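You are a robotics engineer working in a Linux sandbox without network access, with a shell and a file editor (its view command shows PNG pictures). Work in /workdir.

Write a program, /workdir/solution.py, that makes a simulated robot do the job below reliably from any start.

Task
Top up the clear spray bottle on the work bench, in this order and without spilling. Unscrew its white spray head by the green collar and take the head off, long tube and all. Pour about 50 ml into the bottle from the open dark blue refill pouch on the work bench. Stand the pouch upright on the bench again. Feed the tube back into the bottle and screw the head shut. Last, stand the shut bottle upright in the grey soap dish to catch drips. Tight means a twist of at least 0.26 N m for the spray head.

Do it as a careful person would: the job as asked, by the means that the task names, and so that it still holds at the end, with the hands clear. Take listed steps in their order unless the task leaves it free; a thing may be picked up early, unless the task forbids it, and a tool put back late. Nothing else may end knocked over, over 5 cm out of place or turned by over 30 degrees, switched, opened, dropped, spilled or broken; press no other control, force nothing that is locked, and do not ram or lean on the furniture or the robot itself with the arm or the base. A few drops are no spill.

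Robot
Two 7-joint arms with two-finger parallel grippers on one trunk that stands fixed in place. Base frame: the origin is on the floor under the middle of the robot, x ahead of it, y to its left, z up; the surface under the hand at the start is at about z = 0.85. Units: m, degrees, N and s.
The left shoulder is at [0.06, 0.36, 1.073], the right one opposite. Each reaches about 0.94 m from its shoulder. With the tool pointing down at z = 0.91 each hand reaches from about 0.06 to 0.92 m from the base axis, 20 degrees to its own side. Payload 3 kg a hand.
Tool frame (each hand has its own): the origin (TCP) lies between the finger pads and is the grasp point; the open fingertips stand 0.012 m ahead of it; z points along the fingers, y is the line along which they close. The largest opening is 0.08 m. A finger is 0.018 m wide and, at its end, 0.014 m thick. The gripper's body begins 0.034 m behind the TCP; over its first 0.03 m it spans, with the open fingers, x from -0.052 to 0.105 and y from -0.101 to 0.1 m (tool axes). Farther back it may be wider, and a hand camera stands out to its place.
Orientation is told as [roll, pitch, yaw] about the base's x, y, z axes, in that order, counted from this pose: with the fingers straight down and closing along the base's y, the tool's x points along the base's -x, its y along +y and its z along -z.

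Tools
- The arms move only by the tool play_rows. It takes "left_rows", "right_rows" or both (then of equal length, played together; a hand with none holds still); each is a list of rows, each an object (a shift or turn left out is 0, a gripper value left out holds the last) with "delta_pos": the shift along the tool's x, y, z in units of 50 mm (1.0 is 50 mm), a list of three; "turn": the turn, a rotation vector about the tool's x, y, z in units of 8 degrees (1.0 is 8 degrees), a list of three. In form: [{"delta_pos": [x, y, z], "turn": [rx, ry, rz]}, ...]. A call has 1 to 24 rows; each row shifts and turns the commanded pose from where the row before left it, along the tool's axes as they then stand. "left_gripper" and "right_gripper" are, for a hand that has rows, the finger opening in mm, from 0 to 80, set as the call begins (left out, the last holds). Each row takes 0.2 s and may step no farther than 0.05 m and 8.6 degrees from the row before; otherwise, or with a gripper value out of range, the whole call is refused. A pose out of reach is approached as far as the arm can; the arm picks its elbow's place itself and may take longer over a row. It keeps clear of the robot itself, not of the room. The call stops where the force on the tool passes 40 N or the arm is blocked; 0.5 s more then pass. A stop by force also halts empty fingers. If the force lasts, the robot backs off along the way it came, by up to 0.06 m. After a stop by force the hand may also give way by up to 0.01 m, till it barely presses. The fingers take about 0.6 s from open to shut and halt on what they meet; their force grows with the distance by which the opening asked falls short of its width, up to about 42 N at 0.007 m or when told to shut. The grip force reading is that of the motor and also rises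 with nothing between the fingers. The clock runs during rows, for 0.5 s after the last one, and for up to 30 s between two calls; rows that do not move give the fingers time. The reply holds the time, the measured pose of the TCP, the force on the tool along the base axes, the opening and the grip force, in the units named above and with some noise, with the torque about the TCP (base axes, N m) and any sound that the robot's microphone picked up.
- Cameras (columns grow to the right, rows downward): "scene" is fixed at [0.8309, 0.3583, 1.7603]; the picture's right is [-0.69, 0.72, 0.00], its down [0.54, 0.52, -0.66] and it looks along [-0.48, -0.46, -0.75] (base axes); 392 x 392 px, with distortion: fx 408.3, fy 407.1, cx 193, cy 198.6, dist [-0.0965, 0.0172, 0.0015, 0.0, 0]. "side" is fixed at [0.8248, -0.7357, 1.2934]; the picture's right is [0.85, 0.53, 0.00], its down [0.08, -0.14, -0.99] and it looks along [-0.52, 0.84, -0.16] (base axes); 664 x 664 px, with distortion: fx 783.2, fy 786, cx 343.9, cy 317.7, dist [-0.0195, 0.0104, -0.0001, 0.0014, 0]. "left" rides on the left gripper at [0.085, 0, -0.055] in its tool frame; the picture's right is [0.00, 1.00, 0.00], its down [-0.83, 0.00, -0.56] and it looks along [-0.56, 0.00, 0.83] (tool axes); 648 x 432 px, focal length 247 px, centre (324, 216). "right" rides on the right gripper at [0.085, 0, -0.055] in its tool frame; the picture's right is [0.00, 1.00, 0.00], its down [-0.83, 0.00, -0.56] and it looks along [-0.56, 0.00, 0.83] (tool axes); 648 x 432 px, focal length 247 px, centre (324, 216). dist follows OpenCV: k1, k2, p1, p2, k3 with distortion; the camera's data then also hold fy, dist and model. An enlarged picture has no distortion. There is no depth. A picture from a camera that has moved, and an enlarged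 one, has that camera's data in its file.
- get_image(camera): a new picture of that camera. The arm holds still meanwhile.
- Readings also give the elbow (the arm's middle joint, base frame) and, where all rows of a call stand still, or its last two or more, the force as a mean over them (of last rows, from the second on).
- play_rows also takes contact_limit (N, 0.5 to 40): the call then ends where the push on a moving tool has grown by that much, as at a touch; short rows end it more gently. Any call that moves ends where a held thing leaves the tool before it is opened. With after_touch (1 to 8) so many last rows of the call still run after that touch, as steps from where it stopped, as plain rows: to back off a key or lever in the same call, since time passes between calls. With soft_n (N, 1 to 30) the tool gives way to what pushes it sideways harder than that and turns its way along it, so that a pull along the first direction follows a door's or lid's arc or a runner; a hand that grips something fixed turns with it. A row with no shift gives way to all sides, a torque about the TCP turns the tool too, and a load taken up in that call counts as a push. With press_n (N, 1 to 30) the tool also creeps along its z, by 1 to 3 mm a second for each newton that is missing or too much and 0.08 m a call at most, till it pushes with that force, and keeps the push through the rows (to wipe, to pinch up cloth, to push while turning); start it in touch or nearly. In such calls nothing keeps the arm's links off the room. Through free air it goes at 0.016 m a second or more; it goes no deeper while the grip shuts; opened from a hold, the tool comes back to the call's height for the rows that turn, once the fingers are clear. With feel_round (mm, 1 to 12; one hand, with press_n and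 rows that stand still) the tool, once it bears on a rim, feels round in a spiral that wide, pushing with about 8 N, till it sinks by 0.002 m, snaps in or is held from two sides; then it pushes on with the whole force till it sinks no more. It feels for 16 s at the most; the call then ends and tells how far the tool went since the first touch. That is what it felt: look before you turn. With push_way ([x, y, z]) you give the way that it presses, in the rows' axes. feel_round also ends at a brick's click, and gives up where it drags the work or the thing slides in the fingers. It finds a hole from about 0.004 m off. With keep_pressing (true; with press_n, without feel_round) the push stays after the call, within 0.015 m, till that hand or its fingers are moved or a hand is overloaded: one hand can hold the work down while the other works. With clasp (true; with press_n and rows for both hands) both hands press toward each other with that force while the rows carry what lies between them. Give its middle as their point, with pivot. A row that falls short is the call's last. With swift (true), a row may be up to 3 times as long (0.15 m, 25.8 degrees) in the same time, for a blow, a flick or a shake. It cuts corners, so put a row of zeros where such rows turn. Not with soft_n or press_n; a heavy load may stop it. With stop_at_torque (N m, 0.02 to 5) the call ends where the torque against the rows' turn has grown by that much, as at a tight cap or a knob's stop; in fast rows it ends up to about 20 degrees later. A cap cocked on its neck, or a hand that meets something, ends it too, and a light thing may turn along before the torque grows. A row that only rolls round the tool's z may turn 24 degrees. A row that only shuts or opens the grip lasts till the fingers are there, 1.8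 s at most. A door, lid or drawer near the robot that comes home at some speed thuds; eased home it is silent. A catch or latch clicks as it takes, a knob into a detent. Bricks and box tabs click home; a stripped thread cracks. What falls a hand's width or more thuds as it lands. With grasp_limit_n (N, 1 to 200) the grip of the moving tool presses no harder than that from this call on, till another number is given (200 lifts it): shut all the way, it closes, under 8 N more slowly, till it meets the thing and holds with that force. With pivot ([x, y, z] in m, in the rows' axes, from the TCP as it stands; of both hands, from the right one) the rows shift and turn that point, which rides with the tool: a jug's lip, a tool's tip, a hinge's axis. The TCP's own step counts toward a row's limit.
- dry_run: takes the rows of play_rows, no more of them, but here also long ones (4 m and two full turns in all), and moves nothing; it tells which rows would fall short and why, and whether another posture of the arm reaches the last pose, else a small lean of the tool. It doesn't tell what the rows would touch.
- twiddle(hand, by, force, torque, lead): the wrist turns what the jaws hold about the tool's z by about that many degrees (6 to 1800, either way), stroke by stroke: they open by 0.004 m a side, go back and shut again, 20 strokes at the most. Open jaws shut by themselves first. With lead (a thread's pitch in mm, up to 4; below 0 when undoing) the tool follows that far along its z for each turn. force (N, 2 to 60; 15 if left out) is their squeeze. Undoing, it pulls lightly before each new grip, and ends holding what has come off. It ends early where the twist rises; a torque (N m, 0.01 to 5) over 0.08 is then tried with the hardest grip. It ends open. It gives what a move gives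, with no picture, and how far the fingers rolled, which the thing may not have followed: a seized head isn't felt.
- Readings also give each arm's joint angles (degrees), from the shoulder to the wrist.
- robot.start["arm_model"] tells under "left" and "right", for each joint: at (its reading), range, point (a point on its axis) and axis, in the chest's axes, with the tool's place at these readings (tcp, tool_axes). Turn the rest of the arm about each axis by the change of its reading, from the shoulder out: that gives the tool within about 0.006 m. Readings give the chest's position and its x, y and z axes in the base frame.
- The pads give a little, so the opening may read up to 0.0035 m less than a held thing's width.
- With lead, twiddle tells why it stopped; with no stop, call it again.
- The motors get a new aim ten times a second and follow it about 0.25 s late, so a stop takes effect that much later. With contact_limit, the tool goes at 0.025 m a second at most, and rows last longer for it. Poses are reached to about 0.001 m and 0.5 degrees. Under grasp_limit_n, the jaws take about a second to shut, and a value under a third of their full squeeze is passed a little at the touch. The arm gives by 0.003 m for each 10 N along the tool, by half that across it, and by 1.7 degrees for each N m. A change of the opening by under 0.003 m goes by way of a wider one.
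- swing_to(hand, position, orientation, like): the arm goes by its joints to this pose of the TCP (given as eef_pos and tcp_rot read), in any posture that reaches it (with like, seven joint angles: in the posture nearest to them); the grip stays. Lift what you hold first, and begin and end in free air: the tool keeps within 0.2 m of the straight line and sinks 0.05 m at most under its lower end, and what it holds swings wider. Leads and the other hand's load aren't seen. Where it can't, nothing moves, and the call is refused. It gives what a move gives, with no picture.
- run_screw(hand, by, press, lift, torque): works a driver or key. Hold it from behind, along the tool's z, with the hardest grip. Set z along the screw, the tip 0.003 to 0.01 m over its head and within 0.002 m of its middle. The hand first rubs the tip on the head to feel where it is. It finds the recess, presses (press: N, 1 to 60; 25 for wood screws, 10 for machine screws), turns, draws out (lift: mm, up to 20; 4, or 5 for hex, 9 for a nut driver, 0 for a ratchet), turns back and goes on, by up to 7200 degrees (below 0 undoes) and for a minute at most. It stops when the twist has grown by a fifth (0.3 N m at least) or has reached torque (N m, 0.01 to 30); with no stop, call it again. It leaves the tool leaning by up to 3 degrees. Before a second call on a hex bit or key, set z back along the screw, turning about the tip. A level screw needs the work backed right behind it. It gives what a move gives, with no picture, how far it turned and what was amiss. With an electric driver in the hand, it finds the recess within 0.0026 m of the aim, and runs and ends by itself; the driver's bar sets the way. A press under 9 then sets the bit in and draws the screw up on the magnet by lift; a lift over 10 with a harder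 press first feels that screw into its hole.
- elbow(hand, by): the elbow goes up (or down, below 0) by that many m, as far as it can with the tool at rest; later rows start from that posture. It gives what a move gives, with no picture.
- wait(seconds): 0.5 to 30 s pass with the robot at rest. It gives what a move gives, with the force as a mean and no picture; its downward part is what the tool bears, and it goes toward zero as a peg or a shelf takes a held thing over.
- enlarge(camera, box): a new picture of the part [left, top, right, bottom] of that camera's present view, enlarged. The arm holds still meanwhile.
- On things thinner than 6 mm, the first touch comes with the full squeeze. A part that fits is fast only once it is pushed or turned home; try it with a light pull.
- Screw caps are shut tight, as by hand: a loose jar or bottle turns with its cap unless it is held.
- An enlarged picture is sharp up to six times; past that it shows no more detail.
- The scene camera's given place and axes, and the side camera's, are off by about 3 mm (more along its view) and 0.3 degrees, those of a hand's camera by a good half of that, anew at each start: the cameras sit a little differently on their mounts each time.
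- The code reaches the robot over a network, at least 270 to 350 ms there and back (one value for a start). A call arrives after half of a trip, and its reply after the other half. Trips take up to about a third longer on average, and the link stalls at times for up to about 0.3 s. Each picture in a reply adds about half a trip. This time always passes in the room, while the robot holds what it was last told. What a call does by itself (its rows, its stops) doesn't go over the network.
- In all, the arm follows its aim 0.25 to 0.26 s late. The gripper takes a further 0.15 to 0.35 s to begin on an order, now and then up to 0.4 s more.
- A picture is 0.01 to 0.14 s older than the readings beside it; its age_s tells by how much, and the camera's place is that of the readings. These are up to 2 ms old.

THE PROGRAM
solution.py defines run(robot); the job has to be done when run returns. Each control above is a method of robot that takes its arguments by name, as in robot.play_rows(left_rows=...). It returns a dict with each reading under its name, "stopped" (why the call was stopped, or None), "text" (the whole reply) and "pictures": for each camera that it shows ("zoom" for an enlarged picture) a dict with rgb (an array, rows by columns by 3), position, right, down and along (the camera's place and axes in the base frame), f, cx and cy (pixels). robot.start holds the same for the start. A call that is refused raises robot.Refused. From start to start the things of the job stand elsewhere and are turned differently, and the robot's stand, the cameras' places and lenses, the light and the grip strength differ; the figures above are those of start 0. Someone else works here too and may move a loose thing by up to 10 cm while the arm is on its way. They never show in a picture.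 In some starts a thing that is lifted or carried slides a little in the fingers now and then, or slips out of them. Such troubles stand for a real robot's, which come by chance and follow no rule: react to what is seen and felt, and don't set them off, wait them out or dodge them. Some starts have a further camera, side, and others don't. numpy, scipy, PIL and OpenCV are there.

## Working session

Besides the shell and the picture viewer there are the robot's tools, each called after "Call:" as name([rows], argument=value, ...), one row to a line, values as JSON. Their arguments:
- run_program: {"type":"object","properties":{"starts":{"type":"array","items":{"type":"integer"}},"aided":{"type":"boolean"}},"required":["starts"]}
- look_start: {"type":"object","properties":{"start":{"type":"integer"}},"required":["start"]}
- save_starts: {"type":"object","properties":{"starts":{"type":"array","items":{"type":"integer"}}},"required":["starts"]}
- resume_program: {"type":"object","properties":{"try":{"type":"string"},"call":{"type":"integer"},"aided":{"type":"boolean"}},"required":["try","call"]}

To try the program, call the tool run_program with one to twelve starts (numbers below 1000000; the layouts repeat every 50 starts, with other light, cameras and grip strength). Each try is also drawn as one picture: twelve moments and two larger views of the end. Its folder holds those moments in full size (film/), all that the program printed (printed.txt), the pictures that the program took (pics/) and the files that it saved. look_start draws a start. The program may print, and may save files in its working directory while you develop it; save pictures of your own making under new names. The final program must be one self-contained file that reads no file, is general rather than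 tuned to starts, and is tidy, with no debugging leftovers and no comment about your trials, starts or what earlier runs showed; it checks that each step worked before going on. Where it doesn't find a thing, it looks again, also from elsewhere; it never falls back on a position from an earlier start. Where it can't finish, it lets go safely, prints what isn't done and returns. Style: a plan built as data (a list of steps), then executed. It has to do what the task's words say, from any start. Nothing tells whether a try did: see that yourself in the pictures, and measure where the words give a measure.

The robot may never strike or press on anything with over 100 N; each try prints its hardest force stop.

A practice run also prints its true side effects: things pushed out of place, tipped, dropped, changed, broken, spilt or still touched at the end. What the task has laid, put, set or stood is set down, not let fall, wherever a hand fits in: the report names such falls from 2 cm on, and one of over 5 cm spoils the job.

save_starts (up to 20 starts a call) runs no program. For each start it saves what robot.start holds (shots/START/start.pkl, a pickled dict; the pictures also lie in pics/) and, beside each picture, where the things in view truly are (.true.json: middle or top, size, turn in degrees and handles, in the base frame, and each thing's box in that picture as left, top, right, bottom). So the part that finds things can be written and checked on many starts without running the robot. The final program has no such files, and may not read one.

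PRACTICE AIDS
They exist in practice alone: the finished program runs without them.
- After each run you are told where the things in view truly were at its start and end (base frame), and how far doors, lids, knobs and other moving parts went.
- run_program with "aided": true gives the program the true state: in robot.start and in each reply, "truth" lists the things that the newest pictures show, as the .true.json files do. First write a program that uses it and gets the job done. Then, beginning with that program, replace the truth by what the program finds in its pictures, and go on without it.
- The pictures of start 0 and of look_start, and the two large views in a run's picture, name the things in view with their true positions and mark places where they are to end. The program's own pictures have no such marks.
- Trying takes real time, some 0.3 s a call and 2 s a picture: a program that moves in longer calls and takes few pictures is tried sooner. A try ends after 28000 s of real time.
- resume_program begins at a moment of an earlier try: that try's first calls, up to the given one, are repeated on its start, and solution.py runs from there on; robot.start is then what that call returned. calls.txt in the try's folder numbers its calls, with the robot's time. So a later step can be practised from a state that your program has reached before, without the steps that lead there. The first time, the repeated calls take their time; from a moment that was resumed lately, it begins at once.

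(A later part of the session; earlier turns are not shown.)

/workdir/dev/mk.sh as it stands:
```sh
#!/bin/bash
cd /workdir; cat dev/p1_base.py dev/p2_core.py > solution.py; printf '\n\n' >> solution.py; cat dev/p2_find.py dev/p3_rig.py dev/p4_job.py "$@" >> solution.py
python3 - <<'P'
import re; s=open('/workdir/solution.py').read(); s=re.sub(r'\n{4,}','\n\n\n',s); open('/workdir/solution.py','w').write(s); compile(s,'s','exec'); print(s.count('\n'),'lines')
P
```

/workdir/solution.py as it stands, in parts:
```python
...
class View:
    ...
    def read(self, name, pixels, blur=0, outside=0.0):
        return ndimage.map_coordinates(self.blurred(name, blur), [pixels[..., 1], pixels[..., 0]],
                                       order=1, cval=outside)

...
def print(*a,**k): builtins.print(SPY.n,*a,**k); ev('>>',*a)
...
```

```bash
cd /workdir; dev/mk.sh; awk 'length>120' solution.py | wc -l; python3 -m pyflakes solution.py 2>&1 | head; python3 - <<'P'
import re,ast
s=open('/workdir/solution.py').read(); t=ast.parse(s)
names=set()
for n in ast.walk(t):
    if isinstance(n,(ast.FunctionDef,ast.ClassDef)): names.add(n.name)
for n in t.body:
    if isinstance(n,ast.Assign):
        for x in ast.walk(n.targets[0]):
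            if isinstance(x,ast.Name): names.add(x.id)
    if isinstance(n,(ast.Import,ast.ImportFrom)):
        for a in n.names: names.add(a.asname or a.name)
print('unused:',[n for n in names if len(re.findall(r'\b'+n+r'\b',s))<2])
P
sed -n 1,235p solution.py
```

```text
1423 lines
0
python3.13: No module named pyflakes
unused: []
"""Top up a spray bottle from a refill pouch with a two-armed robot.

Units are metres, degrees and newtons, and heights count from the bench top.
A hand's pose is [x, y, z, heading, dip]: the fingers point along the heading,
tipped down by the dip, and close along a level line. The job is the list PLAN
at the end of this file.
"""
from contextlib import suppress
from itertools import product
from typing import NamedTuple

import cv2
import numpy as np
from numpy.linalg import norm
from scipy import ndimage, optimize
from scipy.spatial.transform import Rotation

BENCH = 0.85
UP = np.array([0.0, 0.0, 1.0])

# The spray bottle and its head.
COLLAR_HEIGHT = 0.229
MOUTH_HEIGHT = 0.238
TUBE_LENGTH = 0.217        # from the collar's middle
TUBE_BEND = 0.008          # of the tip, toward the nozzle
TUBE_CLEAR = MOUTH_HEIGHT + TUBE_LENGTH + 0.04
THREAD_PITCH = 0.0032
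THREAD_LENGTH = 0.004      # how far the head rises until it is loose

# The pouch: distances from its middle toward its mouth, and heights.
POUCH_LIP = np.array([0.063, 0.0, 0.2345])
POUR_PINCH = (-0.043, 0.232)
LIFT_PINCH = 0.235

DISH_FLOOR = 0.009
ELBOW_HEIGHT = 0.52

# Paces, as shares of the longest row that the robot takes.
FREE, CARRY, CLOSE, CREEP = 0.9, 0.45, 0.22, 0.04

HANDS = ("left", "right")
OTHER = {"left": "right", "right": "left"}
INWARD = {"left": -90.0, "right": 90.0}
SHOULDER = {"left": (0.06, 0.36), "right": (0.06, -0.36)}


class Setback(Exception):
    """A step did not work."""


# ---------------------------------------------------------------- geometry

def toward(heading):
    """The level unit vector (x, y) of a heading."""
    return np.array([np.cos(np.radians(heading)), np.sin(np.radians(heading))])


def heading_of(vector):
    return np.degrees(np.arctan2(vector[1], vector[0]))


def wrap(angle, period=360.0):
    return (angle + period / 2) % period - period / 2


def point(place, height):
    return np.array([place[0], place[1], BENCH + height])


def tool_axes(heading, dip):
    along = np.r_[toward(heading) * np.cos(np.radians(dip)), -np.sin(np.radians(dip))]
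    across = np.r_[toward(heading - 90), 0.0]
    return np.column_stack([np.cross(across, along), across, along])


def pose(place, height, heading, dip=0.0, back=0.0):
    """A hand's pose over a place, or `back` short of it."""
    return np.r_[point(place[:2] - back * toward(heading), height), heading, dip]


def shifted(start, by=(0.0, 0.0), up=0.0):
    return start + np.r_[by, up, 0.0, 0.0]


def at_height(start, height):
    return shifted(start, up=BENCH + height - start[2])


def aloft(start):
    """A pose raised, if need be, until the whole hand is above the spray head."""
    return at_height(start, max(start[2] - BENCH, 0.31 + 0.09 * abs(np.cos(np.radians(start[4])))))


def arc(start, centre, angle, rise=0.0):
    """The poses of a hand that swings round an upright axis."""
    reach = start[:2] - centre[:2]
    return [np.r_[centre[:2] + norm(reach) * toward(heading_of(reach) + share * angle),
                  start[2] + share * rise, start[3] + share * angle, start[4]]
            for share in np.linspace(0, 1, 17)[1:]]


# ---------------------------------------------------------------- pictures

def ramp(value, low, high):
    return np.clip((value - low) / (high - low), 0, 1)


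class View:
    """One picture with its camera, and maps of what its pixels look like."""

    def __init__(self, picture, balance, offset):
        self.axes = np.array([picture["right"], picture["down"], picture["along"]])
        self.position = picture["position"] + offset @ self.axes
        self.focal = picture["f"]
        self.centre = np.array([picture["cx"], picture["cy"]]) - 0.5
        self.rgb = cv2.GaussianBlur(np.float32(picture["rgb"] * balance), (0, 0), 0.6)
        self.maps = {}

    def feature(self, name):
        hue, saturation, value = cv2.split(cv2.cvtColor(self.rgb + 0.03, cv2.COLOR_RGB2HSV))
        if name == "light":
            return np.log(self.rgb[..., 0] + 0.1)
        if name == "dark":
            return ramp(value, 0.75, 0.35)
        if name == "green":
            return ramp(abs(hue - 160), 28, 16) * ramp(saturation, 0.15, 0.6)
        if name == "blue":
            return ramp(abs(hue - 204), 20, 12) * ramp(saturation, 0.1, 0.35)
        if name == "line":
            light = self.blurred("light", 0)
            width = 2 * round(self.focal / 100) + 3
            return ramp(cv2.morphologyEx(light, cv2.MORPH_TOPHAT, np.ones((width, width))), 0.05, 0.6)
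        if name == "bare":
            levels = cv2.GaussianBlur(np.log(self.rgb + 0.1), (0, 0), 0.8)
            edges = np.hypot(*np.gradient(levels, axis=(0, 1))).max(axis=2) > 0.03
            busy = cv2.morphologyEx(np.uint8(edges | (saturation > 0.3)), cv2.MORPH_CLOSE, np.ones((11, 11)))
            patches = ndimage.label(busy == 0)[0]
            return np.float32((busy == 0) & (np.bincount(patches.ravel())[patches] > 5000))
        # Clear plastic and the grey dish are a shade bluer than the bench and the walls.
        tint = cv2.GaussianBlur(self.rgb[..., 2] - self.rgb[..., 0], (0, 0), 0.8)
        if name == "clear":
            return ramp(tint - np.median(tint), -0.03, 0.17)
        ground = cv2.medianBlur(np.uint8(255 * ramp(tint, -0.2, 0.2)), 121) / 255 * 0.4 - 0.2
        return np.float32(ramp((tint - ground) / value, 0.015, 0.075) * ramp(saturation, 0.3, 0.2))

    def blurred(self, name, blur):
        if (name, blur) not in self.maps:
            self.maps[name, blur] = (cv2.GaussianBlur(self.blurred(name, 0), (0, 0), blur)
                                     if blur else self.feature(name))
        return self.maps[name, blur]

    def project(self, points):
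        local = (points - self.position) @ self.axes.T
        return self.centre + self.focal * local[..., :2] / np.maximum(local[..., 2:], 0.01)

    def pixels(self, length, at):
        """Roughly how many pixels a length covers at a point, and at least one."""
        count = length * self.focal / max((at - self.position) @ self.axes[2], 0.05)
        return 2 ** (round(2 * np.log2(np.clip(count, 1, 45))) / 2)

    def read(self, name, pixels, blur=0, outside=0.0):
        return ndimage.map_coordinates(self.blurred(name, blur), [pixels[..., 1], pixels[..., 0]],
                                       order=1, cval=outside)

    def sample(self, name, points, slack):
        """The mean of a feature over a set of points, or over each of many sets."""
        blur = self.pixels(slack, points.reshape(-1, 3).mean(axis=0))
        return self.read(name, self.project(points), blur).mean(axis=-1)

    def contrast(self, name, shape, slack):
        """How much more of a feature lies inside a convex shape's outline than outside, all round."""
        reach = self.pixels(slack, shape[0])
        corners = cv2.convexHull(np.float32(self.project(shape)))[:, 0]
        sides = np.roll(corners, -1, axis=0) - corners
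        lengths = norm(sides, axis=1) + 1e-6
        ends = np.cumsum(lengths)
        along = (np.arange(120) + 0.5) / 120 * ends[-1]
        side = np.searchsorted(ends, along)
        ahead = (sides / lengths[:, None])[side]
        spots = corners[side] + ahead * (along - (ends - lengths)[side])[:, None]
        out = reach * ahead[:, ::-1] * [1, -1]
        inner, outer = self.read(name, np.stack([spots - out, spots + out]), 0.6 * reach, np.nan)
        return np.nan_to_num(inner - outer).mean()


def refine(score, seeds, freedom, slacks):
    """Climb from each seed to the best score(values, slack), with less and less slack; give the best values."""
    def climb(values):
        for slack in slacks:
            steps = slack * np.diag(freedom)[np.flatnonzero(freedom)]
            simplex = np.vstack([np.zeros(len(steps)), np.eye(len(steps))])
            best = optimize.minimize(
                lambda change: -score(values + change @ steps, slack), simplex[0], method="Nelder-Mead",
                options={"initial_simplex": simplex, "xatol": 0.06, "fatol": 1, "maxfev": 250})
            values = values + best.x @ steps
        return values

    return max(map(climb, seeds), key=lambda values: score(values, slacks[-1]))


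# The corners of a wide open finger's dark pad, in the tool's axes.
PAD = np.array([[5, 51.4, 12.4], [5, 40.8, 12.4], [-7, 40.2, 12], [-13, 42, -2.9],
                [-13, 50.3, -3.5], [5, 51.4, -2.5]]) / 1000


class Camera:
    """A hand's camera: its colour cast and its true seat, both taken from its first picture."""

    def __init__(self, picture, tool, axes):
        self.balance = 1 / np.median(picture["rgb"].reshape(-1, 3), axis=0)
        in_tool = {key: axes.T @ picture[key] for key in ("right", "down", "along")}
        in_tool["position"] = axes.T @ (picture["position"] - tool)
        self.mount = View({**picture, **in_tool}, self.balance, np.zeros(3))

        def score(offset, slack):
            return sum(self.mount.contrast("dark", pad - offset @ self.mount.axes, slack)
                       for pad in (PAD, PAD * [1, -1, 1]))

        self.offset = refine(score, [np.zeros(3)], (1, 1, 1), (0.0015, 0.0005))

    def view(self, picture):
        return View(picture, self.balance, self.offset)

    def box(self, at, span):
        """The part of the picture that shows `span` to all sides of a point in the tool's axes."""
        size = np.array(self.mount.rgb.shape[1::-1])
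        depth = max((at - self.mount.position) @ self.mount.axes[2], 0.05)
        half = size / 2 * np.clip(2 * span * self.mount.focal / depth / size[1], 1 / 6, 0.9)
        middle = np.clip(self.mount.project(at), half, size - half)
        return [int(edge) for edge in np.r_[middle - half, middle + half]]


# ---------------------------------------------------------------- finding things

def millimetres(*points):
```

```bash
cd /workdir; sed -n 235,512p solution.py
```

```text
def millimetres(*points):
    return np.vstack(points) / 1000


def oval(long, wide, height, middle=0, squareness=2):
    """Points round a level oval with these half axes."""
    angles = np.radians(np.arange(0, 360, 12))
    circle = np.column_stack([np.cos(angles), np.sin(angles)])
    outline = circle / norm(circle, squareness, axis=1, keepdims=True) * [long, wide]
    return np.column_stack([outline + [middle, 0], np.full(len(angles), height)])


def placed(points, thing):
    """A thing's own points in the base frame. A thing is (x, y, heading, lift off the bench)."""
    cos, sin = toward(thing[2])
    return points @ np.array([[cos, sin, 0], [-sin, cos, 0], [0, 0, 1]]) + point(thing, thing[3])


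class Model(NamedTuple):
    """How a thing looks. Probes, parts and marks are lists of (feature, points, weight)."""
    name: str
    probes: list    # spots that show a feature (or lack it), for the rough search
    parts: list     # convex shapes whose outlines stand out, for the fit
    freedom: tuple  # how far the fit steps in x, y, heading and lift for each metre of slack
    slacks: tuple
    least: float    # the lowest score that counts as seen
    marks: list = []  # like the probes, but fine enough for the fit

    def match(self, view, thing, slack):
        outlines = [weight * view.contrast(feature, placed(points, thing), slack)
                    for feature, points, weight in self.parts]
        marks = [weight * view.sample(feature, placed(points, thing), 0.6 * slack)
                 for feature, points, weight in self.marks]
        return sum(outlines + marks)


COLLAR = Model(
    "collar",
    probes=[("green", millimetres(oval(12, 12, 224)[::6]), 1)],
    parts=[("green", millimetres(oval(16.3, 16.3, 217), oval(16.5, 16.5, 239.5)), 1)],
    freedom=(1, 1, 0, 0), slacks=(0.005, 0.002, 0.0007), least=0.22)

HELD_COLLAR = COLLAR._replace(freedom=(1, 1, 0, 1), slacks=(0.002, 0.0007), least=0.28)

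HEAD = COLLAR._replace(
    name="spray head",
    probes=COLLAR.probes + [("green", millimetres([50, 0, 272]), 0.7)],
    parts=COLLAR.parts + [("green", millimetres(oval(6, 8, 262, 49, 3), oval(6, 8, 279, 49, 3)), 0.5),
                          ("light", millimetres(oval(24, 13, 262, -9, 3), oval(24, 12, 277, -9, 3),
                                                oval(4, 8, 264, 38, 3), oval(4, 8, 279, 38, 3)), 0.25)],
    freedom=(1, 1, 1000, 0))

LOOSE_HEAD = HEAD._replace(freedom=(1, 1, 1000, 1))

POUCH_RIM = millimetres(oval(14.4, 7.8, 234.5, 47.6), np.linspace([31, 0, 236], [19, 0, 248], 8))
POUCH = Model(
    "pouch",
    probes=[("blue", millimetres([[u, 0, h] for u in (-45, 0, 45) for h in (135, 205)]), 1),
            ("blue", millimetres([[u, 0, 190] for u in (-85, 85)], [[u, 0, 280] for u in (-30, 30)]), -0.6),
            ("line", POUCH_RIM[::5], 1)],
    parts=[("blue", millimetres([-61, 0, 250], [22, 0, 250], oval(14, 7, 234, 47.6),
                                oval(59, 11, 150), oval(58, 13, 70), oval(52, 17, 0)), 1)],
    marks=[("line", POUCH_RIM, 0.6), ("line", millimetres(oval(8, 3, 234.5, 47.6)), -0.4)],
    freedom=(1, 1, 800, 0), slacks=(0.008, 0.003, 0.001), least=0.32)

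DISH_SHAPE = millimetres(oval(62, 45, 24, 0, 4.5), oval(52, 35, 0, 0, 4.5))
DISH = Model(
    "soap dish",
    probes=[("slate", millimetres(oval(48, 31, 18, 0, 4)[::3], [0, 0, 10]), 1),
            ("slate", millimetres(oval(78, 60, 18, 0, 4)[::3]), -0.7)],
    parts=[("slate", DISH_SHAPE, 1), ("light", DISH_SHAPE, -0.4)],
    freedom=(1, 1, 1000, 0), slacks=(0.008, 0.004), least=0.25)

BOTTLE = Model(
    "bottle",
    probes=[("clear", millimetres([[0, 0, h] for h in (60, 100, 140, 180, 220)]), 1),
            ("blue", millimetres(oval(20, 8, 12)[::5]), 1),
            ("dark", millimetres([[0, 0, h] for h in (10, 60, 100, 140, 180, 220)]), -2)],
    parts=[("clear", millimetres(oval(38, 21, 0), oval(47, 26, 60), oval(45, 25, 115), oval(28, 21, 160)), 1),
           ("blue", millimetres(oval(34, 18, 3, 0, 2.5), oval(40, 22, 24, 0, 2.5)), 0.4)],
    marks=[("dark", millimetres([[0, 0, h] for h in (60, 100, 140, 180)]), -0.3)],
    freedom=(1, 1, 1000, 0), slacks=(0.008, 0.003), least=0.12)

NECK = Model(
    "bottle's neck",
    probes=[("clear", millimetres([[0, 0, h] for h in (190, 205, 220, 232)]), 1),
            ("clear", millimetres(oval(26, 26, 244)[::3]), -1)],
    parts=[("clear", millimetres(oval(13.3, 13.3, 238), oval(14.3, 14.3, 229), oval(14.3, 14.3, 222)), 1),
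           ("clear", millimetres(oval(16.3, 16.3, 212), oval(20, 20, 200), oval(21.3, 21.3, 180)), 0.5)],
    freedom=(1, 1, 0, 0), slacks=(0.002, 0.0007), least=0.1)

TUBE_TIP = Model(
    "tube's tip",
    probes=[("clear", millimetres([[0, 0, h] for h in (3, 8, 13, 18)]), 1),
            ("clear", millimetres(oval(9, 9, 10)[::3], [[0, 0, -8]] * 3), -1)],
    parts=[("clear", millimetres(oval(2, 2, 0), oval(2, 2, 20, -1.5)), 1)],
    freedom=(1, 1, 0, 0), slacks=(0.003, 0.001), least=0.33)


def likely_places(model, views, near, within):
    """Scan the bench, or the part of it round `near`, for a few distinct likely places of a thing."""
    low, high = ((0.2, -0.6), (1.05, 0.6)) if near is None else (near[:2] - within, near[:2] + within)
    step, lift = within / 15, 0.0 if near is None else near[3]
    cells = np.mgrid[low[0]:high[0]:step, low[1]:high[1]:step, 0:1].reshape(3, -1).T[:, None]
    headings = range(0, 360, 20) if model.freedom[2] else [near[2]]
    lifts = lift + np.linspace(-0.024, 0.024, 7) if model.freedom[3] else [lift]
    places, scores = [], []
    for stance in product(headings, lifts):
        places.append(np.column_stack([cells[:, 0, :2], np.tile(stance, (len(cells), 1))]))
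        scores.append(sum(weight * view.sample(feature, cells + placed(points, (0, 0, *stance)), step / 2)
                          for feature, points, weight in model.probes for view in views))
    places, scores = np.vstack(places), np.concatenate(scores)
    for _ in range(12):
        best = places[scores.argmax()]
        yield best
        alike = (norm(places[:, :2] - best[:2], axis=1) < 2.5 * step) & (abs(wrap(places[:, 2] - best[2])) < 50)
        scores[alike] = -np.inf


def locate(model, views, near=None, within=0.15):
    """Find a thing in the views as (x, y, heading, lift), or give None."""
    def score(thing, slack):
        doubt = 0 if near is None else 0.05 * abs(wrap(thing[2] - near[2])) / 180
        return np.mean([model.match(view, thing, slack) for view in views]) - doubt

    known = [] if near is None else [near]
    thing = refine(score, [*likely_places(model, views, near, within), *known], model.freedom, model.slacks)
    thing = refine(score, [thing, *known], model.freedom, model.slacks[-1:])
    best_half = np.sort([model.match(view, thing, model.slacks[-1]) for view in views])[len(views) // 2:]
    for view in views:
        view.maps.clear()
    return thing if best_half.mean() >= model.least else None


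def confirm(model, views, thing, tolerance=0.012):
    """Find a thing again, more exactly, where it is thought to be."""
    seen = locate(model, views, thing, 3 * tolerance)
    if seen is None or norm(seen[:2] - thing[:2]) > tolerance or abs(wrap(seen[2] - thing[2])) > 20:
        raise Setback(f"the {model.name} is not seen where it was expected")
    return np.r_[seen[:2], thing[2] + wrap(seen[2] - thing[2]), seen[3]]


def in_pinch(points, seat):
    """The pouch's own points in the pouring hand's axes. Its seat is (sag, shift across, shift along)."""
    upright = points[..., ::-1] * [1, -1, 1] + [-POUR_PINCH[1], seat[1], seat[2] - POUR_PINCH[0]]
    return Rotation.from_euler("y", seat[0], degrees=True).apply(upright)


def find_seat(view, tool, axes, near):
    """How the pouch sits in the pouring hand, by the pale rim and dark inside of its mouth."""
    inside = millimetres(oval(13.8, 7, 234.5, 47.6, 1.7))
    rim = millimetres(oval(14.7, 7.9, 234.5, 47.6, 1.7))
    trust = 60 if near.any() else 15  # in the known shift along, which looks much like a sag

    def score(seat, slack):
        return (view.sample("line", tool + in_pinch(rim, seat) @ axes.T, 0.6 * slack)
                - view.contrast("light", tool + in_pinch(inside, seat) @ axes.T, slack)
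                - trust * abs(seat[2] - near[2]))

    seat = refine(score, [near + (sag, 0, 0) for sag in (-10, -5, -2, 0, 2, 5)], (600, 1, 1), (0.002, 0.0006))
    if score(seat, 0.0006) < 0.35 or any(abs(seat) > (5, 0.006, 0.009)):
        raise Setback("the pouch has slid in the fingers")
    return seat


def shows_nozzle(view, hand):
    """Whether the nozzle shows beyond the spray head as high as it does in a grip by the collar."""
    lift = hand[2] - BENCH - COLLAR_HEIGHT
    edge = millimetres([[55, across, 274] for across in (-4, 0, 4)])
    stances = product(hand[3] + np.arange(-66, 67, 3), lift + np.linspace(-0.005, 0.005, 11))
    edges = np.array([placed(edge, (*hand[:2], *stance)) for stance in stances])
    return view.sample("green", edges, 0).max() > 0.12


def liquid_level(view, bottle):
    """The height at which the liquid's blue ends on the bottle's far wall."""
    far = np.sign((bottle[:2] - view.position[:2]) @ toward(bottle[2]))
    heights = np.arange(0, 90, 0.1)
    lines = np.array([[(36 * far, across, height) for height in heights] for across in range(-10, 11, 2)]) / 1000
    blue = view.read("blue", view.project(placed(lines, bottle)), 1)
    plateau = np.median(blue[:, :80])
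    if plateau < 0.25:
        raise Setback("the liquid in the bottle is not to be seen")
    return np.median(heights[np.cumsum(blue - plateau / 2, axis=1).argmax(axis=1)]) / 1000


# ---------------------------------------------------------------- room on the bench

def gap(places, thing):
    """How far places are from the side of the bottle, the pouch or the dish."""
    offsets = places - thing[:2]
    along = np.clip(offsets @ toward(thing[2]), -0.03, 0.03)
    return norm(offsets - along[..., None] * toward(thing[2]), axis=-1) - 0.035


def grid(xs, ys, step=0.01):
    return np.moveaxis(np.mgrid[xs[0]:xs[1]:step, ys[0]:ys[1]:step], 0, -1)


def lack(value, need):
    return np.maximum(0, need - value)


class Room:
    """Where the bench is free of all but the things of the job."""
    CELL = 0.004

    def __init__(self, views, bottle, pouch, dish):
        self.cells = grid((0.16, 1.05), (-0.8, 0.9), self.CELL)
        xs, ys = self.cells[:, 0, 0], self.cells[0, :, 1]
        bare, busy = self.seen_from(views, 0.0)
        nearest = min(bottle[0], pouch[0], dish[0])
        edges = self.lines(bare, busy, abs(self.cells[..., 1]) < 0.4, axis=2)
        self.front = max(xs[edges & (xs < nearest)], default=nearest - 0.03)
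        edges = self.lines(bare, busy, abs(self.cells[..., 0] - self.front - 0.18) < 0.15, axis=1)
        self.wall = min(ys[edges & (ys > 0.45)], default=ys[-1])
        free = bare.any(axis=0) & self.seen_from(views, 0.09)[0].any(axis=0)
        for thing, hidden in ((bottle, 0.08), (pouch, 0.07), (dish, 0.025)):
            free |= gap(self.cells, thing) < hidden
        free = ~ndimage.binary_opening(~free, iterations=2)
        free &= (self.cells[..., 0] > self.front) & (self.cells[..., 1] < self.wall)
        self.distances = self.CELL * (ndimage.distance_transform_edt(free) - ndimage.distance_transform_edt(~free))

    def seen_from(self, views, height):
        """For each view, the cells behind which it sees bare bench, and those that show something else."""
        points = np.dstack([self.cells, np.full(self.cells.shape[:2], BENCH + height)])
        values = np.array([view.read("bare", view.project(points), outside=np.nan) for view in views])
        return values > 0.9, values <= 0.9

    @staticmethod
    def lines(bare, busy, band, axis):
        """Which rows or columns of cells show an edge along most of a band."""
        return (busy & band).sum(axis=(0, axis)) > 1.5 * (bare & band).sum(axis=(0, axis))

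    def clearance(self, places, things=()):
        index = np.moveaxis((places - self.cells[0, 0]) / self.CELL, -1, 0)
        clutter = ndimage.map_coordinates(self.distances, index, order=1)
        return np.min([clutter] + [gap(places, thing) for thing in things], axis=0)

    def effort(self, start, end, things, tall=None):
        """The cost of carrying a load straight; the hand on top of it needs more room from a `tall` thing."""
        places = np.linspace(*np.broadcast_arrays(start, end), 16)
        crowding = lack(self.clearance(places, things), 0.075) ** 2
        if tall is not None:
            crowding += lack(gap(places, tall), 0.13) ** 2
        return norm(end - start, axis=-1) * (1 + 20000 * crowding.mean(axis=0))

    def route(self, start, end, things, tall=None):
        """The places to carry a load through."""
        vias = grid((0.26, 0.86), (-0.6, 0.45), 0.02).reshape(-1, 2)
        cost = sum(self.effort(place[:2], vias, things, tall) for place in (start, end))
        return [vias[cost.argmin()], end[:2]]

    def is_tight(self, route):
        return self.clearance(np.linspace(route[:-1], route[1:], 40)).min() < 0.055

    def work_spot(self, dish):
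        """Where both arms can swing round the bottle: the farther to the left, the farther out."""
        spots = grid((0.42, 0.66), (-0.04, 0.18)).reshape(-1, 2)
        crowding = (lack(self.clearance(spots, [dish]), 0.075) + lack(spots[:, 0] - self.front, 0.09)
                    + lack(self.clearance(spots - (0, 0.25)), 0.08) + lack(self.wall - spots[:, 1], 0.57))
        cramp = lack(spots[:, 0], 0.4 + 0.8 * spots[:, 1])
        return spots[(abs(spots - (0.45, 0.05)) @ (1, 0.5) + 10 * crowding + 2 * cramp).argmin()]

    def pouch_spot(self, work_spot, dish):
        """Where the pouch is out of the right arm's way, and ready to pour from."""
        wish = work_spot - (0.05, 0.47)
        spots = wish + grid((-0.06, 0.1), (-0.06, 0.001)).reshape(-1, 2)
        return spots[(norm(spots - wish, axis=1) + 10 * lack(self.clearance(spots, [dish]), 0.08)).argmin()]

    def spot_aside(self, bottle, pouch, dish):
        """The handiest spot for the bottle that leaves room for a hand over the pouch."""
        spots = grid((0.36, 0.68), (-0.06, 0.28)).reshape(-1, 2)
        crowding = (lack(self.clearance(spots, [dish]), 0.07) + lack(norm(spots - pouch[:2], axis=1), 0.2)
                    + lack(self.wall - spots[:, 1], 0.45) + lack(spots[:, 1] - pouch[1], 0.1))
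        return spots[(self.effort(bottle[:2], spots, [pouch, dish]) + 100 * crowding).argmin()]
# ---------------------------------------------------------------- the robot
```

```bash
cd /workdir; printf '\n\n' >> dev/p2_find.py; dev/mk.sh; grep -n -B3 "^# -----" solution.py | grep -v "^--" | cut -c1-90 | head -60; cp solution.py dev/final_053.py; ls runs | sed 's/.*start//' | sort -n | uniq | tail -5
```

```text
1425 lines
48-    """A step did not work."""
49-
50-
51:# ---------------------------------------------------------------- geometry
99-            for share in np.linspace(0, 1, 17)[1:]]
100-
101-
102:# ---------------------------------------------------------------- pictures
230-        return [int(edge) for edge in np.r_[middle - half, middle + half]]
231-
232-
233:# ---------------------------------------------------------------- finding things
418-    return np.median(heights[np.cumsum(blue - plateau / 2, axis=1).argmax(axis=1)]) / 
419-
420-
421:# ---------------------------------------------------------------- room on the bench
510-        return spots[(self.effort(bottle[:2], spots, [pouch, dish]) + 100 * crowding).
511-
512-
513:# ---------------------------------------------------------------- the robot
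651-        return camera.view(self.robot.enlarge(camera=hand, box=box)["pictures"]["zoom"
652-
653-
654:# ---------------------------------------------------------------- holding and looking
812-    raise Setback("the bottle, the pouch and the dish are not all seen standing on the
813-
814-
815:# ---------------------------------------------------------------- setting out
936-    circle_to(job, "left", INWARD["left"])
937-
938-
939:# ---------------------------------------------------------------- the screw
1076-    release_bottle(job)
1077-
1078-
1079:# ---------------------------------------------------------------- pouring
1183-    job.pouch = confirm(POUCH, [rig.look("right")], job.pouch, SETTLING)
1184-
1185-
1186:# ---------------------------------------------------------------- closing up
1348-        go_to_lookout(job, hand, LOOKOUTS[hand][0])
1349-
1350-
1351:# ---------------------------------------------------------------- the plan
1983
1987
1991
1995
1999
```

Call:
run_program(starts=[2000,2005,2009,2014,2018,2023,2027,2031,2035,2039,2043,2047])

```text
start 2000: the program ran to its end; ended at 747 s after 392 calls; force stops 0; side effects: none; picture: runs/053_start2000/film.png
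truly, at the start (base frame, m): spray bottle middle [0.462, 0.1, 0.969], turned -90.0 degrees; open refill pouch middle [0.446, -0.179, 0.975], turned 166.0 degrees; bench top top [0.585, -0.02, 0.85], turned -90.0 degrees; soap dish middle [0.612, 0.061, 0.862], turned 53.0 degrees; spray nozzle middle [0.462, 0.052, 1.12], turned to 90.0 degrees (shut 0.0, open 90.0); spray head middle [0.462, 0.1, 0.999], turned -90.0 degrees; trigger middle [0.462, 0.067, 1.088], turned to -0.0 degrees (shut 0.0, open 19.0)
truly, at the end (base frame, m): spray bottle middle [0.613, 0.061, 0.978], turned -113.0 degrees; open refill pouch middle [0.4, -0.419, 0.975], turned 81.0 degrees; bench top top [0.585, -0.02, 0.85], turned -90.0 degrees; soap dish middle [0.612, 0.061, 0.862], turned 53.0 degrees
truly, parts that move: spray nozzle turns from 0 (shut) to 90 (open) degrees: 90 at the start, 90 to 90 on the way, 90 at the end; trigger turns from 0 (shut) to 19 (open) degrees: -0 at the start, -0 to -0 on the way, -0 at the end; middle bench drawer slides from 0 (shut) to 340 (open) mm: 0 at the start, 0 to 0 on the way, 0 at the end; right bench drawer slides from 0 (shut) to 340 (open) mm: 0 at the start, 0 to 0 on the way, 0 at the end
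Done: poured about 51 ml.

start 2005: the program ran to its end; ended at 856 s after 429 calls; force stops 0; side effects: none; picture: runs/053_start2005/film.png
truly, at the start (base frame, m): spray bottle middle [0.366, 0.15, 0.969], turned -90.0 degrees; open refill pouch middle [0.493, 0.053, 0.975], turned 178.0 degrees; bench top top [0.585, 0.03, 0.85], turned -90.0 degrees; soap dish middle [0.564, 0.212, 0.862], turned -82.0 degrees; spray nozzle middle [0.366, 0.102, 1.12], turned to 90.0 degrees (shut 0.0, open 90.0); trigger middle [0.366, 0.116, 1.088], turned to -0.0 degrees (shut 0.0, open 19.0); spray head middle [0.366, 0.149, 0.999], turned -90.0 degrees; soda crystals tub middle [0.87, 0.38, 1.405], turned -89.0 degrees; lid middle [0.87, 0.38, 1.466], turned -89.0 degrees; junior shampoo bottle middle [0.87, 0.22, 1.439], turned -80.0 degrees; fabric softener middle [0.87, 0.55, 1.473], turned -98.0 degrees
truly, at the end (base frame, m): spray bottle middle [0.568, 0.209, 0.978], turned -73.0 degrees; open refill pouch middle [0.353, -0.436, 0.975], turned 81.0 degrees; bench top top [0.585, 0.03, 0.85], turned -90.0 degrees; soap dish middle [0.564, 0.212, 0.862], turned -82.0 degrees; spray head middle [0.568, 0.208, 1.009], turned -83.0 degrees; spray nozzle middle [0.575, 0.161, 1.129], turned to 90.0 degrees (shut 0.0, open 90.0); trigger middle [0.573, 0.175, 1.098], turned to -0.0 degrees (shut 0.0, open 19.0)
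truly, parts that move: spray nozzle turns from 0 (shut) to 90 (open) degrees: 90 at the start, 90 to 90 on the way, 90 at the end; trigger turns from 0 (shut) to 19 (open) degrees: -0 at the start, -0 to -0 on the way, -0 at the end; middle bench drawer slides from 0 (shut) to 340 (open) mm: 0 at the start, 0 to 0 on the way, 0 at the end; junior shampoo bottle flip lid turns from 0 (shut) to 150 (open) degrees: -0 at the start, -0 to -0 on the way, -0 at the end; shower gel bottle flip lid turns from 0 (shut) to 150 (open) degrees: -0 at the start, -0 to -0 on the way, -0 at the end
Done: poured about 51 ml.

start 2009: the program ran to its end; ended at 800 s after 400 calls; force stops 0; side effects: none; picture: runs/053_start2009/film.png
truly, at the start (base frame, m): spray bottle middle [0.409, 0.15, 0.969], turned -90.0 degrees; open refill pouch middle [0.345, -0.146, 0.975], turned 81.0 degrees; bench top top [0.635, 0.03, 0.85], turned -90.0 degrees; soap dish middle [0.51, 0.009, 0.862], turned 86.0 degrees; spray nozzle middle [0.409, 0.102, 1.12], turned to 90.0 degrees (shut 0.0, open 90.0); spray head middle [0.409, 0.149, 0.999], turned -90.0 degrees; trigger middle [0.409, 0.116, 1.088], turned to -0.0 degrees (shut 0.0, open 19.0)
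truly, at the end (base frame, m): spray bottle middle [0.513, 0.008, 0.978], turned -78.0 degrees; open refill pouch middle [0.412, -0.316, 0.975], turned 81.0 degrees; bench top top [0.635, 0.03, 0.85], turned -90.0 degrees; soap dish middle [0.51, 0.009, 0.862], turned 86.0 degrees
truly, parts that move: spray nozzle turns from 0 (shut) to 90 (open) degrees: 90 at the start, 90 to 90 on the way, 90 at the end; trigger turns from 0 (shut) to 19 (open) degrees: -0 at the start, -0 to -0 on the way, -0 at the end; middle bench drawer slides from 0 (shut) to 340 (open) mm: 0 at the start, 0 to 0 on the way, 0 at the end; right bench drawer slides from 0 (shut) to 340 (open) mm: 0 at the start, 0 to 0 on the way, 0 at the end
Done: poured about 50 ml.

start 2014: the program ran to its end; ended at 810 s after 412 calls; force stops 0; side effects: none; picture: runs/053_start2014/film.png
truly, at the start (base frame, m): spray bottle middle [0.48, 0.057, 0.969], turned -90.0 degrees; open refill pouch middle [0.466, -0.166, 0.975], turned -57.0 degrees; bench top top [0.635, -0.02, 0.85], turned -90.0 degrees; soap dish middle [0.702, -0.075, 0.862], turned 48.0 degrees; spray head middle [0.48, 0.057, 0.999], turned -90.0 degrees; spray nozzle middle [0.48, 0.009, 1.12], turned to 90.0 degrees (shut 0.0, open 90.0); trigger middle [0.48, 0.024, 1.088], turned to -0.0 degrees (shut 0.0, open 19.0); junior shampoo bottle middle [0.92, 0.17, 1.439], turned -80.0 degrees; measuring jug middle [0.69, -0.313, 0.922], turned -120.0 degrees; soda crystals tub middle [0.92, 0.33, 1.405], turned -89.0 degrees
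truly, at the end (base frame, m): spray bottle middle [0.7, -0.075, 0.978], turned -122.0 degrees; open refill pouch middle [0.4, -0.418, 0.975], turned 81.0 degrees; bench top top [0.635, -0.02, 0.85], turned -90.0 degrees; soap dish middle [0.702, -0.075, 0.862], turned 48.0 degrees
truly, parts that move: spray nozzle turns from 0 (shut) to 90 (open) degrees: 90 at the start, 90 to 90 on the way, 90 at the end; trigger turns from 0 (shut) to 19 (open) degrees: -0 at the start, -0 to -0 on the way, -0 at the end; middle bench drawer slides from 0 (shut) to 340 (open) mm: 0 at the start, 0 to 0 on the way, 0 at the end; right bench drawer slides from 0 (shut) to 340 (open) mm: 0 at the start, 0 to 0 on the way, 0 at the end
Done: poured about 48 ml.

start 2018: the program ran to its end; ended at 805 s after 398 calls; force stops 0; side effects: none; picture: runs/053_start2018/film.png
truly, at the start (base frame, m): spray bottle middle [0.43, 0.061, 0.969], turned -90.0 degrees; open refill pouch middle [0.364, -0.114, 0.975], turned 14.0 degrees; bench top top [0.585, -0.02, 0.85], turned -90.0 degrees; soap dish middle [0.844, 0.099, 0.862], turned 176.0 degrees; spray head middle [0.43, 0.06, 0.999], turned -90.0 degrees; spray nozzle middle [0.43, 0.013, 1.12], turned to 90.0 degrees (shut 0.0, open 90.0); junior shampoo bottle middle [0.87, 0.17, 1.439], turned -80.0 degrees; soda crystals tub middle [0.87, 0.33, 1.405], turned -89.0 degrees; trigger middle [0.43, 0.027, 1.088], turned to -0.0 degrees (shut 0.0, open 19.0); lid middle [0.87, 0.33, 1.466], turned -89.0 degrees; shower gel bottle middle [0.87, 0.06, 1.43], turned -98.0 degrees; junior shampoo bottle flip lid middle [0.87, 0.17, 1.542], turned to -0.0 degrees (shut 0.0, open 150.0); shower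 gel bottle flip lid middle [0.87, 0.06, 1.522], turned to -0.0 degrees (shut 0.0, open 150.0); fabric softener middle [0.87, 0.5, 1.473], turned -98.0 degrees; mouthwash bottle middle [0.87, -0.06, 1.448], turned -89.0 degrees
truly, at the end (base frame, m): spray bottle middle [0.845, 0.097, 0.978], turned -10.0 degrees; open refill pouch middle [0.399, -0.416, 0.975], turned 82.0 degrees; bench top top [0.585, -0.02, 0.85], turned -90.0 degrees; soap dish middle [0.844, 0.099, 0.862], turned 176.0 degrees
truly, parts that move: spray nozzle turns from 0 (shut) to 90 (open) degrees: 90 at the start, 90 to 90 on the way, 90 at the end; trigger turns from 0 (shut) to 19 (open) degrees: -0 at the start, -0 to -0 on the way, -0 at the end; junior shampoo bottle flip lid turns from 0 (shut) to 150 (open) degrees: -0 at the start, -0 to -0 on the way, -0 at the end; shower gel bottle flip lid turns from 0 (shut) to 150 (open) degrees: -0 at the start, -0 to -0 on the way, -0 at the end; middle bench drawer slides from 0 (shut) to 340 (open) mm: 0 at the start, 0 to 0 on the way, 0 at the end; right bench drawer slides from 0 (shut) to 340 (open) mm: 0 at the start, 0 to 0 on the way, 0 at the end; soap dispenser pump slides from 0 (shut) to 13 (open) mm: -0 at the start, -0 to -0 on the way, -0 at the end
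Done: poured about 51 ml.

start 2023: the program ran to its end; ended at 765 s after 420 calls; force stops 0; side effects: none; picture: runs/053_start2023/film.png
truly, at the start (base frame, m): spray bottle middle [0.63, 0.145, 0.969], turned -90.0 degrees; open refill pouch middle [0.609, -0.297, 0.975], turned -91.0 degrees; bench top top [0.785, 0.08, 0.85], turned -90.0 degrees; soap dish middle [0.722, 0.058, 0.862], turned -95.0 degrees; spray head middle [0.63, 0.144, 0.999], turned -90.0 degrees; spray nozzle middle [0.63, 0.097, 1.12], turned to 90.0 degrees (shut 0.0, open 90.0); trigger middle [0.63, 0.111, 1.088], turned to -0.0 degrees (shut 0.0, open 19.0)
truly, at the end (base frame, m): spray bottle middle [0.722, 0.056, 0.978], turned -74.0 degrees; open refill pouch middle [0.51, -0.418, 0.975], turned 81.0 degrees; bench top top [0.785, 0.08, 0.85], turned -90.0 degrees; soap dish middle [0.722, 0.058, 0.862], turned -95.0 degrees
truly, parts that move: spray nozzle turns from 0 (shut) to 90 (open) degrees: 90 at the start, 90 to 90 on the way, 90 at the end; trigger turns from 0 (shut) to 19 (open) degrees: -0 at the start, -0 to -0 on the way, -0 at the end; right bench drawer slides from 0 (shut) to 340 (open) mm: 0 at the start, 0 to 0 on the way, 0 at the end; middle bench drawer slides from 0 (shut) to 340 (open) mm: 0 at the start, 0 to 0 on the way, 0 at the end
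Done: poured about 50 ml.

start 2027: the program ran to its end; ended at 811 s after 413 calls; force stops 0; side effects: none; picture: runs/053_start2027/film.png
truly, at the start (base frame, m): spray bottle middle [0.48, 0.13, 0.969], turned -90.0 degrees; open refill pouch middle [0.503, -0.058, 0.975], turned 95.0 degrees; bench top top [0.635, -0.02, 0.85], turned -90.0 degrees; soap dish middle [0.713, 0.021, 0.862], turned -2.0 degrees; spray head middle [0.48, 0.129, 0.999], turned -90.0 degrees; spray nozzle middle [0.48, 0.082, 1.12], turned to 90.0 degrees (shut 0.0, open 90.0); trigger middle [0.48, 0.096, 1.088], turned to -0.0 degrees (shut 0.0, open 19.0)
truly, at the end (base frame, m): spray bottle middle [0.716, 0.021, 0.978], turned 2.0 degrees; open refill pouch middle [0.4, -0.42, 0.975], turned 81.0 degrees; bench top top [0.635, -0.02, 0.85], turned -90.0 degrees; soap dish middle [0.713, 0.021, 0.862], turned -2.0 degrees
truly, parts that move: spray nozzle turns from 0 (shut) to 90 (open) degrees: 90 at the start, 90 to 90 on the way, 90 at the end; trigger turns from 0 (shut) to 19 (open) degrees: -0 at the start, -0 to -0 on the way, -0 at the end; middle bench drawer slides from 0 (shut) to 340 (open) mm: 0 at the start, 0 to 0 on the way, 0 at the end; right bench drawer slides from 0 (shut) to 340 (open) mm: 0 at the start, 0 to 0 on the way, 0 at the end; junior shampoo bottle flip lid turns from 0 (shut) to 150 (open) degrees: -0 at the start, -0 to -0 on the way, -0 at the end
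Done: poured about 52 ml.

start 2031: the program ran to its end; ended at 727 s after 366 calls; force stops 0; side effects: none; picture: runs/053_start2031/film.png
truly, at the start (base frame, m): spray bottle middle [0.399, 0.15, 0.969], turned -90.0 degrees; open refill pouch middle [0.397, -0.079, 0.975], turned -2.0 degrees; bench top top [0.585, 0.03, 0.85], turned -90.0 degrees; soap dish middle [0.626, 0.157, 0.862], turned 100.0 degrees; spray nozzle middle [0.399, 0.102, 1.12], turned to 90.0 degrees (shut 0.0, open 90.0); spray head middle [0.399, 0.15, 0.999], turned -90.0 degrees; trigger middle [0.399, 0.117, 1.088], turned to -0.0 degrees (shut 0.0, open 19.0); junior shampoo bottle middle [0.87, 0.22, 1.439], turned -80.0 degrees; soda crystals tub middle [0.87, 0.38, 1.405], turned -89.0 degrees; lid middle [0.87, 0.38, 1.466], turned -89.0 degrees; shower gel bottle middle [0.87, 0.11, 1.43], turned -98.0 degrees; junior shampoo bottle flip lid middle [0.87, 0.22, 1.542], turned to -0.0 degrees (shut 0.0, open 150.0); shower gel bottle flip lid middle [0.87, 0.11, 1.522], turned to -0.0 degrees (shut 0.0, open 150.0); measuring jug middle [0.61, -0.22, 0.922], turned -120.0 degrees
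truly, at the end (base frame, m): spray bottle middle [0.627, 0.153, 0.978], turned -66.0 degrees; open refill pouch middle [0.381, -0.426, 0.975], turned 80.0 degrees; bench top top [0.585, 0.03, 0.85], turned -90.0 degrees; soap dish middle [0.626, 0.157, 0.862], turned 100.0 degrees
truly, parts that move: spray nozzle turns from 0 (shut) to 90 (open) degrees: 90 at the start, 90 to 90 on the way, 90 at the end; trigger turns from 0 (shut) to 19 (open) degrees: -0 at the start, -0 to -0 on the way, -0 at the end; junior shampoo bottle flip lid turns from 0 (shut) to 150 (open) degrees: -0 at the start, -0 to -0 on the way, -0 at the end; shower gel bottle flip lid turns from 0 (shut) to 150 (open) degrees: -0 at the start, -0 to -0 on the way, -0 at the end; middle bench drawer slides from 0 (shut) to 340 (open) mm: 0 at the start, 0 to 0 on the way, 0 at the end; right bench drawer slides from 0 (shut) to 340 (open) mm: 0 at the start, 0 to 0 on the way, 0 at the end
Done: poured about 51 ml.

start 2035: the program ran to its end; ended at 798 s after 399 calls; force stops 0; side effects: none; picture: runs/053_start2035/film.png
truly, at the start (base frame, m): spray bottle middle [0.371, 0.05, 0.969], turned -90.0 degrees; open refill pouch middle [0.303, -0.145, 0.975], turned 29.0 degrees; bench top top [0.585, -0.07, 0.85], turned -90.0 degrees; soap dish middle [0.567, -0.028, 0.862], turned 153.0 degrees; spray nozzle middle [0.371, 0.002, 1.12], turned to 90.0 degrees (shut 0.0, open 90.0); trigger middle [0.371, 0.016, 1.088], turned to -0.0 degrees (shut 0.0, open 19.0); spray head middle [0.371, 0.049, 0.999], turned -90.0 degrees; measuring jug middle [0.581, -0.32, 0.922], turned -120.0 degrees
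truly, at the end (base frame, m): spray bottle middle [0.564, -0.028, 0.978], turned -21.0 degrees; open refill pouch middle [0.361, -0.419, 0.975], turned 82.0 degrees; bench top top [0.585, -0.07, 0.85], turned -90.0 degrees; soap dish middle [0.567, -0.028, 0.862], turned 153.0 degrees
truly, parts that move: spray nozzle turns from 0 (shut) to 90 (open) degrees: 90 at the start, 90 to 90 on the way, 90 at the end; trigger turns from 0 (shut) to 19 (open) degrees: -0 at the start, -0 to -0 on the way, -0 at the end; middle bench drawer slides from 0 (shut) to 340 (open) mm: 0 at the start, 0 to 0 on the way, 0 at the end; right bench drawer slides from 0 (shut) to 340 (open) mm: 0 at the start, 0 to 0 on the way, 0 at the end; left bench drawer slides from 0 (shut) to 340 (open) mm: 0 at the start, 0 to 0 on the way, 0 at the end
Done: poured about 52 ml.

start 2039: the program ran to its end; ended at 773 s after 369 calls; force stops 0; side effects: none; picture: runs/053_start2039/film.png
truly, at the start (base frame, m): spray bottle middle [0.43, -0.042, 0.969], turned -90.0 degrees; open refill pouch middle [0.27, -0.221, 0.975], turned -35.0 degrees; bench top top [0.585, -0.07, 0.85], turned -90.0 degrees; soap dish middle [0.625, -0.122, 0.862], turned 18.0 degrees; spray head middle [0.43, -0.042, 0.999], turned -90.0 degrees; spray nozzle middle [0.43, -0.09, 1.12], turned to 90.0 degrees (shut 0.0, open 90.0); trigger middle [0.43, -0.075, 1.088], turned to -0.0 degrees (shut 0.0, open 19.0); clay mask jar middle [0.87, -0.24, 1.367], turned -80.0 degrees; lid middle [0.87, -0.24, 1.39], turned -80.0 degrees; junior shampoo bottle middle [0.87, 0.12, 1.439], turned -80.0 degrees; shower gel bottle middle [0.87, 0.01, 1.43], turned -98.0 degrees;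 soda crystals tub middle [0.87, 0.28, 1.405], turned -89.0 degrees; junior shampoo bottle flip lid middle [0.87, 0.12, 1.542], turned to -0.0 degrees (shut 0.0, open 150.0); shower gel bottle flip lid middle [0.87, 0.01, 1.522], turned to -0.0 degrees (shut 0.0, open 150.0); mouthwash bottle middle [0.87, -0.11, 1.448], turned -89.0 degrees; lid middle [0.87, 0.28, 1.466], turned -89.0 degrees
truly, at the end (base frame, m): spray bottle middle [0.624, -0.127, 0.978], turned -134.0 degrees; open refill pouch middle [0.402, -0.416, 0.975], turned 80.0 degrees; bench top top [0.585, -0.07, 0.85], turned -90.0 degrees; soap dish middle [0.625, -0.122, 0.862], turned 18.0 degrees; spray nozzle middle [0.586, -0.157, 1.129], turned to 90.0 degrees (shut 0.0, open 90.0)
truly, parts that move: spray nozzle turns from 0 (shut) to 90 (open) degrees: 90 at the start, 90 to 90 on the way, 90 at the end; trigger turns from 0 (shut) to 19 (open) degrees: -0 at the start, -0 to -0 on the way, -0 at the end; junior shampoo bottle flip lid turns from 0 (shut) to 150 (open) degrees: -0 at the start, -0 to -0 on the way, -0 at the end; shower gel bottle flip lid turns from 0 (shut) to 150 (open) degrees: -0 at the start, -0 to -0 on the way, -0 at the end; middle bench drawer slides from 0 (shut) to 340 (open) mm: 0 at the start, 0 to 0 on the way, 0 at the end; right bench drawer slides from 0 (shut) to 340 (open) mm: 0 at the start, 0 to 0 on the way, 0 at the end
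Done: poured about 50 ml.

start 2043: the program ran to its end; ended at 740 s after 367 calls; force stops 0; side effects: none; picture: runs/053_start2043/film.png
truly, at the start (base frame, m): spray bottle middle [0.533, 0.1, 0.969], turned -90.0 degrees; open refill pouch middle [0.343, -0.084, 0.975], turned 10.0 degrees; bench top top [0.635, -0.02, 0.85], turned -90.0 degrees; soap dish middle [0.723, 0.192, 0.862], turned -89.0 degrees; spray head middle [0.533, 0.1, 0.999], turned -90.0 degrees; spray nozzle middle [0.533, 0.052, 1.12], turned to 90.0 degrees (shut 0.0, open 90.0); trigger middle [0.533, 0.067, 1.088], turned to -0.0 degrees (shut 0.0, open 19.0); soda crystals tub middle [0.92, 0.33, 1.405], turned -89.0 degrees; junior shampoo bottle middle [0.92, 0.17, 1.439], turned -80.0 degrees; lid middle [0.92, 0.33, 1.466], turned -89.0 degrees; junior shampoo bottle flip lid middle [0.92, 0.17, 1.542], turned to -0.0 degrees (shut 0.0, open 150.0); shower gel bottle middle [0.92, 0.06, 1.43], turned -98.0 degrees
truly, at the end (base frame, m): spray bottle middle [0.722, 0.194, 0.978], turned -72.0 degrees; open refill pouch middle [0.401, -0.417, 0.975], turned 80.0 degrees; bench top top [0.635, -0.02, 0.85], turned -90.0 degrees; soap dish middle [0.723, 0.192, 0.862], turned -88.0 degrees
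truly, parts that move: spray nozzle turns from 0 (shut) to 90 (open) degrees: 90 at the start, 90 to 90 on the way, 90 at the end; trigger turns from 0 (shut) to 19 (open) degrees: -0 at the start, -0 to -0 on the way, -0 at the end; junior shampoo bottle flip lid turns from 0 (shut) to 150 (open) degrees: -0 at the start, -0 to -0 on the way, -0 at the end; middle bench drawer slides from 0 (shut) to 340 (open) mm: 0 at the start, 0 to 0 on the way, 0 at the end; right bench drawer slides from 0 (shut) to 340 (open) mm: 0 at the start, 0 to 0 on the way, 0 at the end; soap dispenser pump slides from 0 (shut) to 13 (open) mm: -0 at the start, -0 to -0 on the way, -0 at the end
Done: poured about 50 ml.

start 2047: the program ran to its end; ended at 810 s after 401 calls; force stops 0; side effects: none; picture: runs/053_start2047/film.png
truly, at the start (base frame, m): spray bottle middle [0.471, 0.05, 0.969], turned -90.0 degrees; open refill pouch middle [0.417, -0.293, 0.975], turned -29.0 degrees; bench top top [0.585, -0.07, 0.85], turned -90.0 degrees; soap dish middle [0.665, -0.061, 0.862], turned 67.0 degrees; spray head middle [0.471, 0.05, 0.999], turned -90.0 degrees; spray nozzle middle [0.471, 0.002, 1.12], turned to 90.0 degrees (shut 0.0, open 90.0); trigger middle [0.471, 0.017, 1.088], turned to -0.0 degrees (shut 0.0, open 19.0); mouthwash bottle middle [0.87, -0.11, 1.448], turned -89.0 degrees; junior shampoo bottle middle [0.87, 0.12, 1.439], turned -80.0 degrees; soda crystals tub middle [0.87, 0.28, 1.405], turned -89.0 degrees; shower gel bottle middle [0.87, 0.01, 1.43], turned -98.0 degrees; measuring jug middle [0.682, -0.32, 0.922], turned -120.0 degrees; lid middle [0.87, 0.28, 1.466], turned -89.0 degrees
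truly, at the end (base frame, m): spray bottle middle [0.668, -0.062, 0.978], turned -94.0 degrees; open refill pouch middle [0.401, -0.419, 0.975], turned 81.0 degrees; bench top top [0.585, -0.07, 0.85], turned -90.0 degrees; soap dish middle [0.665, -0.061, 0.862], turned 67.0 degrees
truly, parts that move: spray nozzle turns from 0 (shut) to 90 (open) degrees: 90 at the start, 90 to 90 on the way, 90 at the end; trigger turns from 0 (shut) to 19 (open) degrees: -0 at the start, -0 to -0 on the way, -0 at the end; middle bench drawer slides from 0 (shut) to 340 (open) mm: 0 at the start, 0 to 0 on the way, 0 at the end; right bench drawer slides from 0 (shut) to 340 (open) mm: 0 at the start, 0 to 0 on the way, 0 at the end; left bench drawer slides from 0 (shut) to 340 (open) mm: 0 at the start, 0 to 0 on the way, 0 at the end; junior shampoo bottle flip lid turns from 0 (shut) to 150 (open) degrees: -0 at the start, -0 to -0 on the way, -0 at the end
Done: poured about 51 ml.
```

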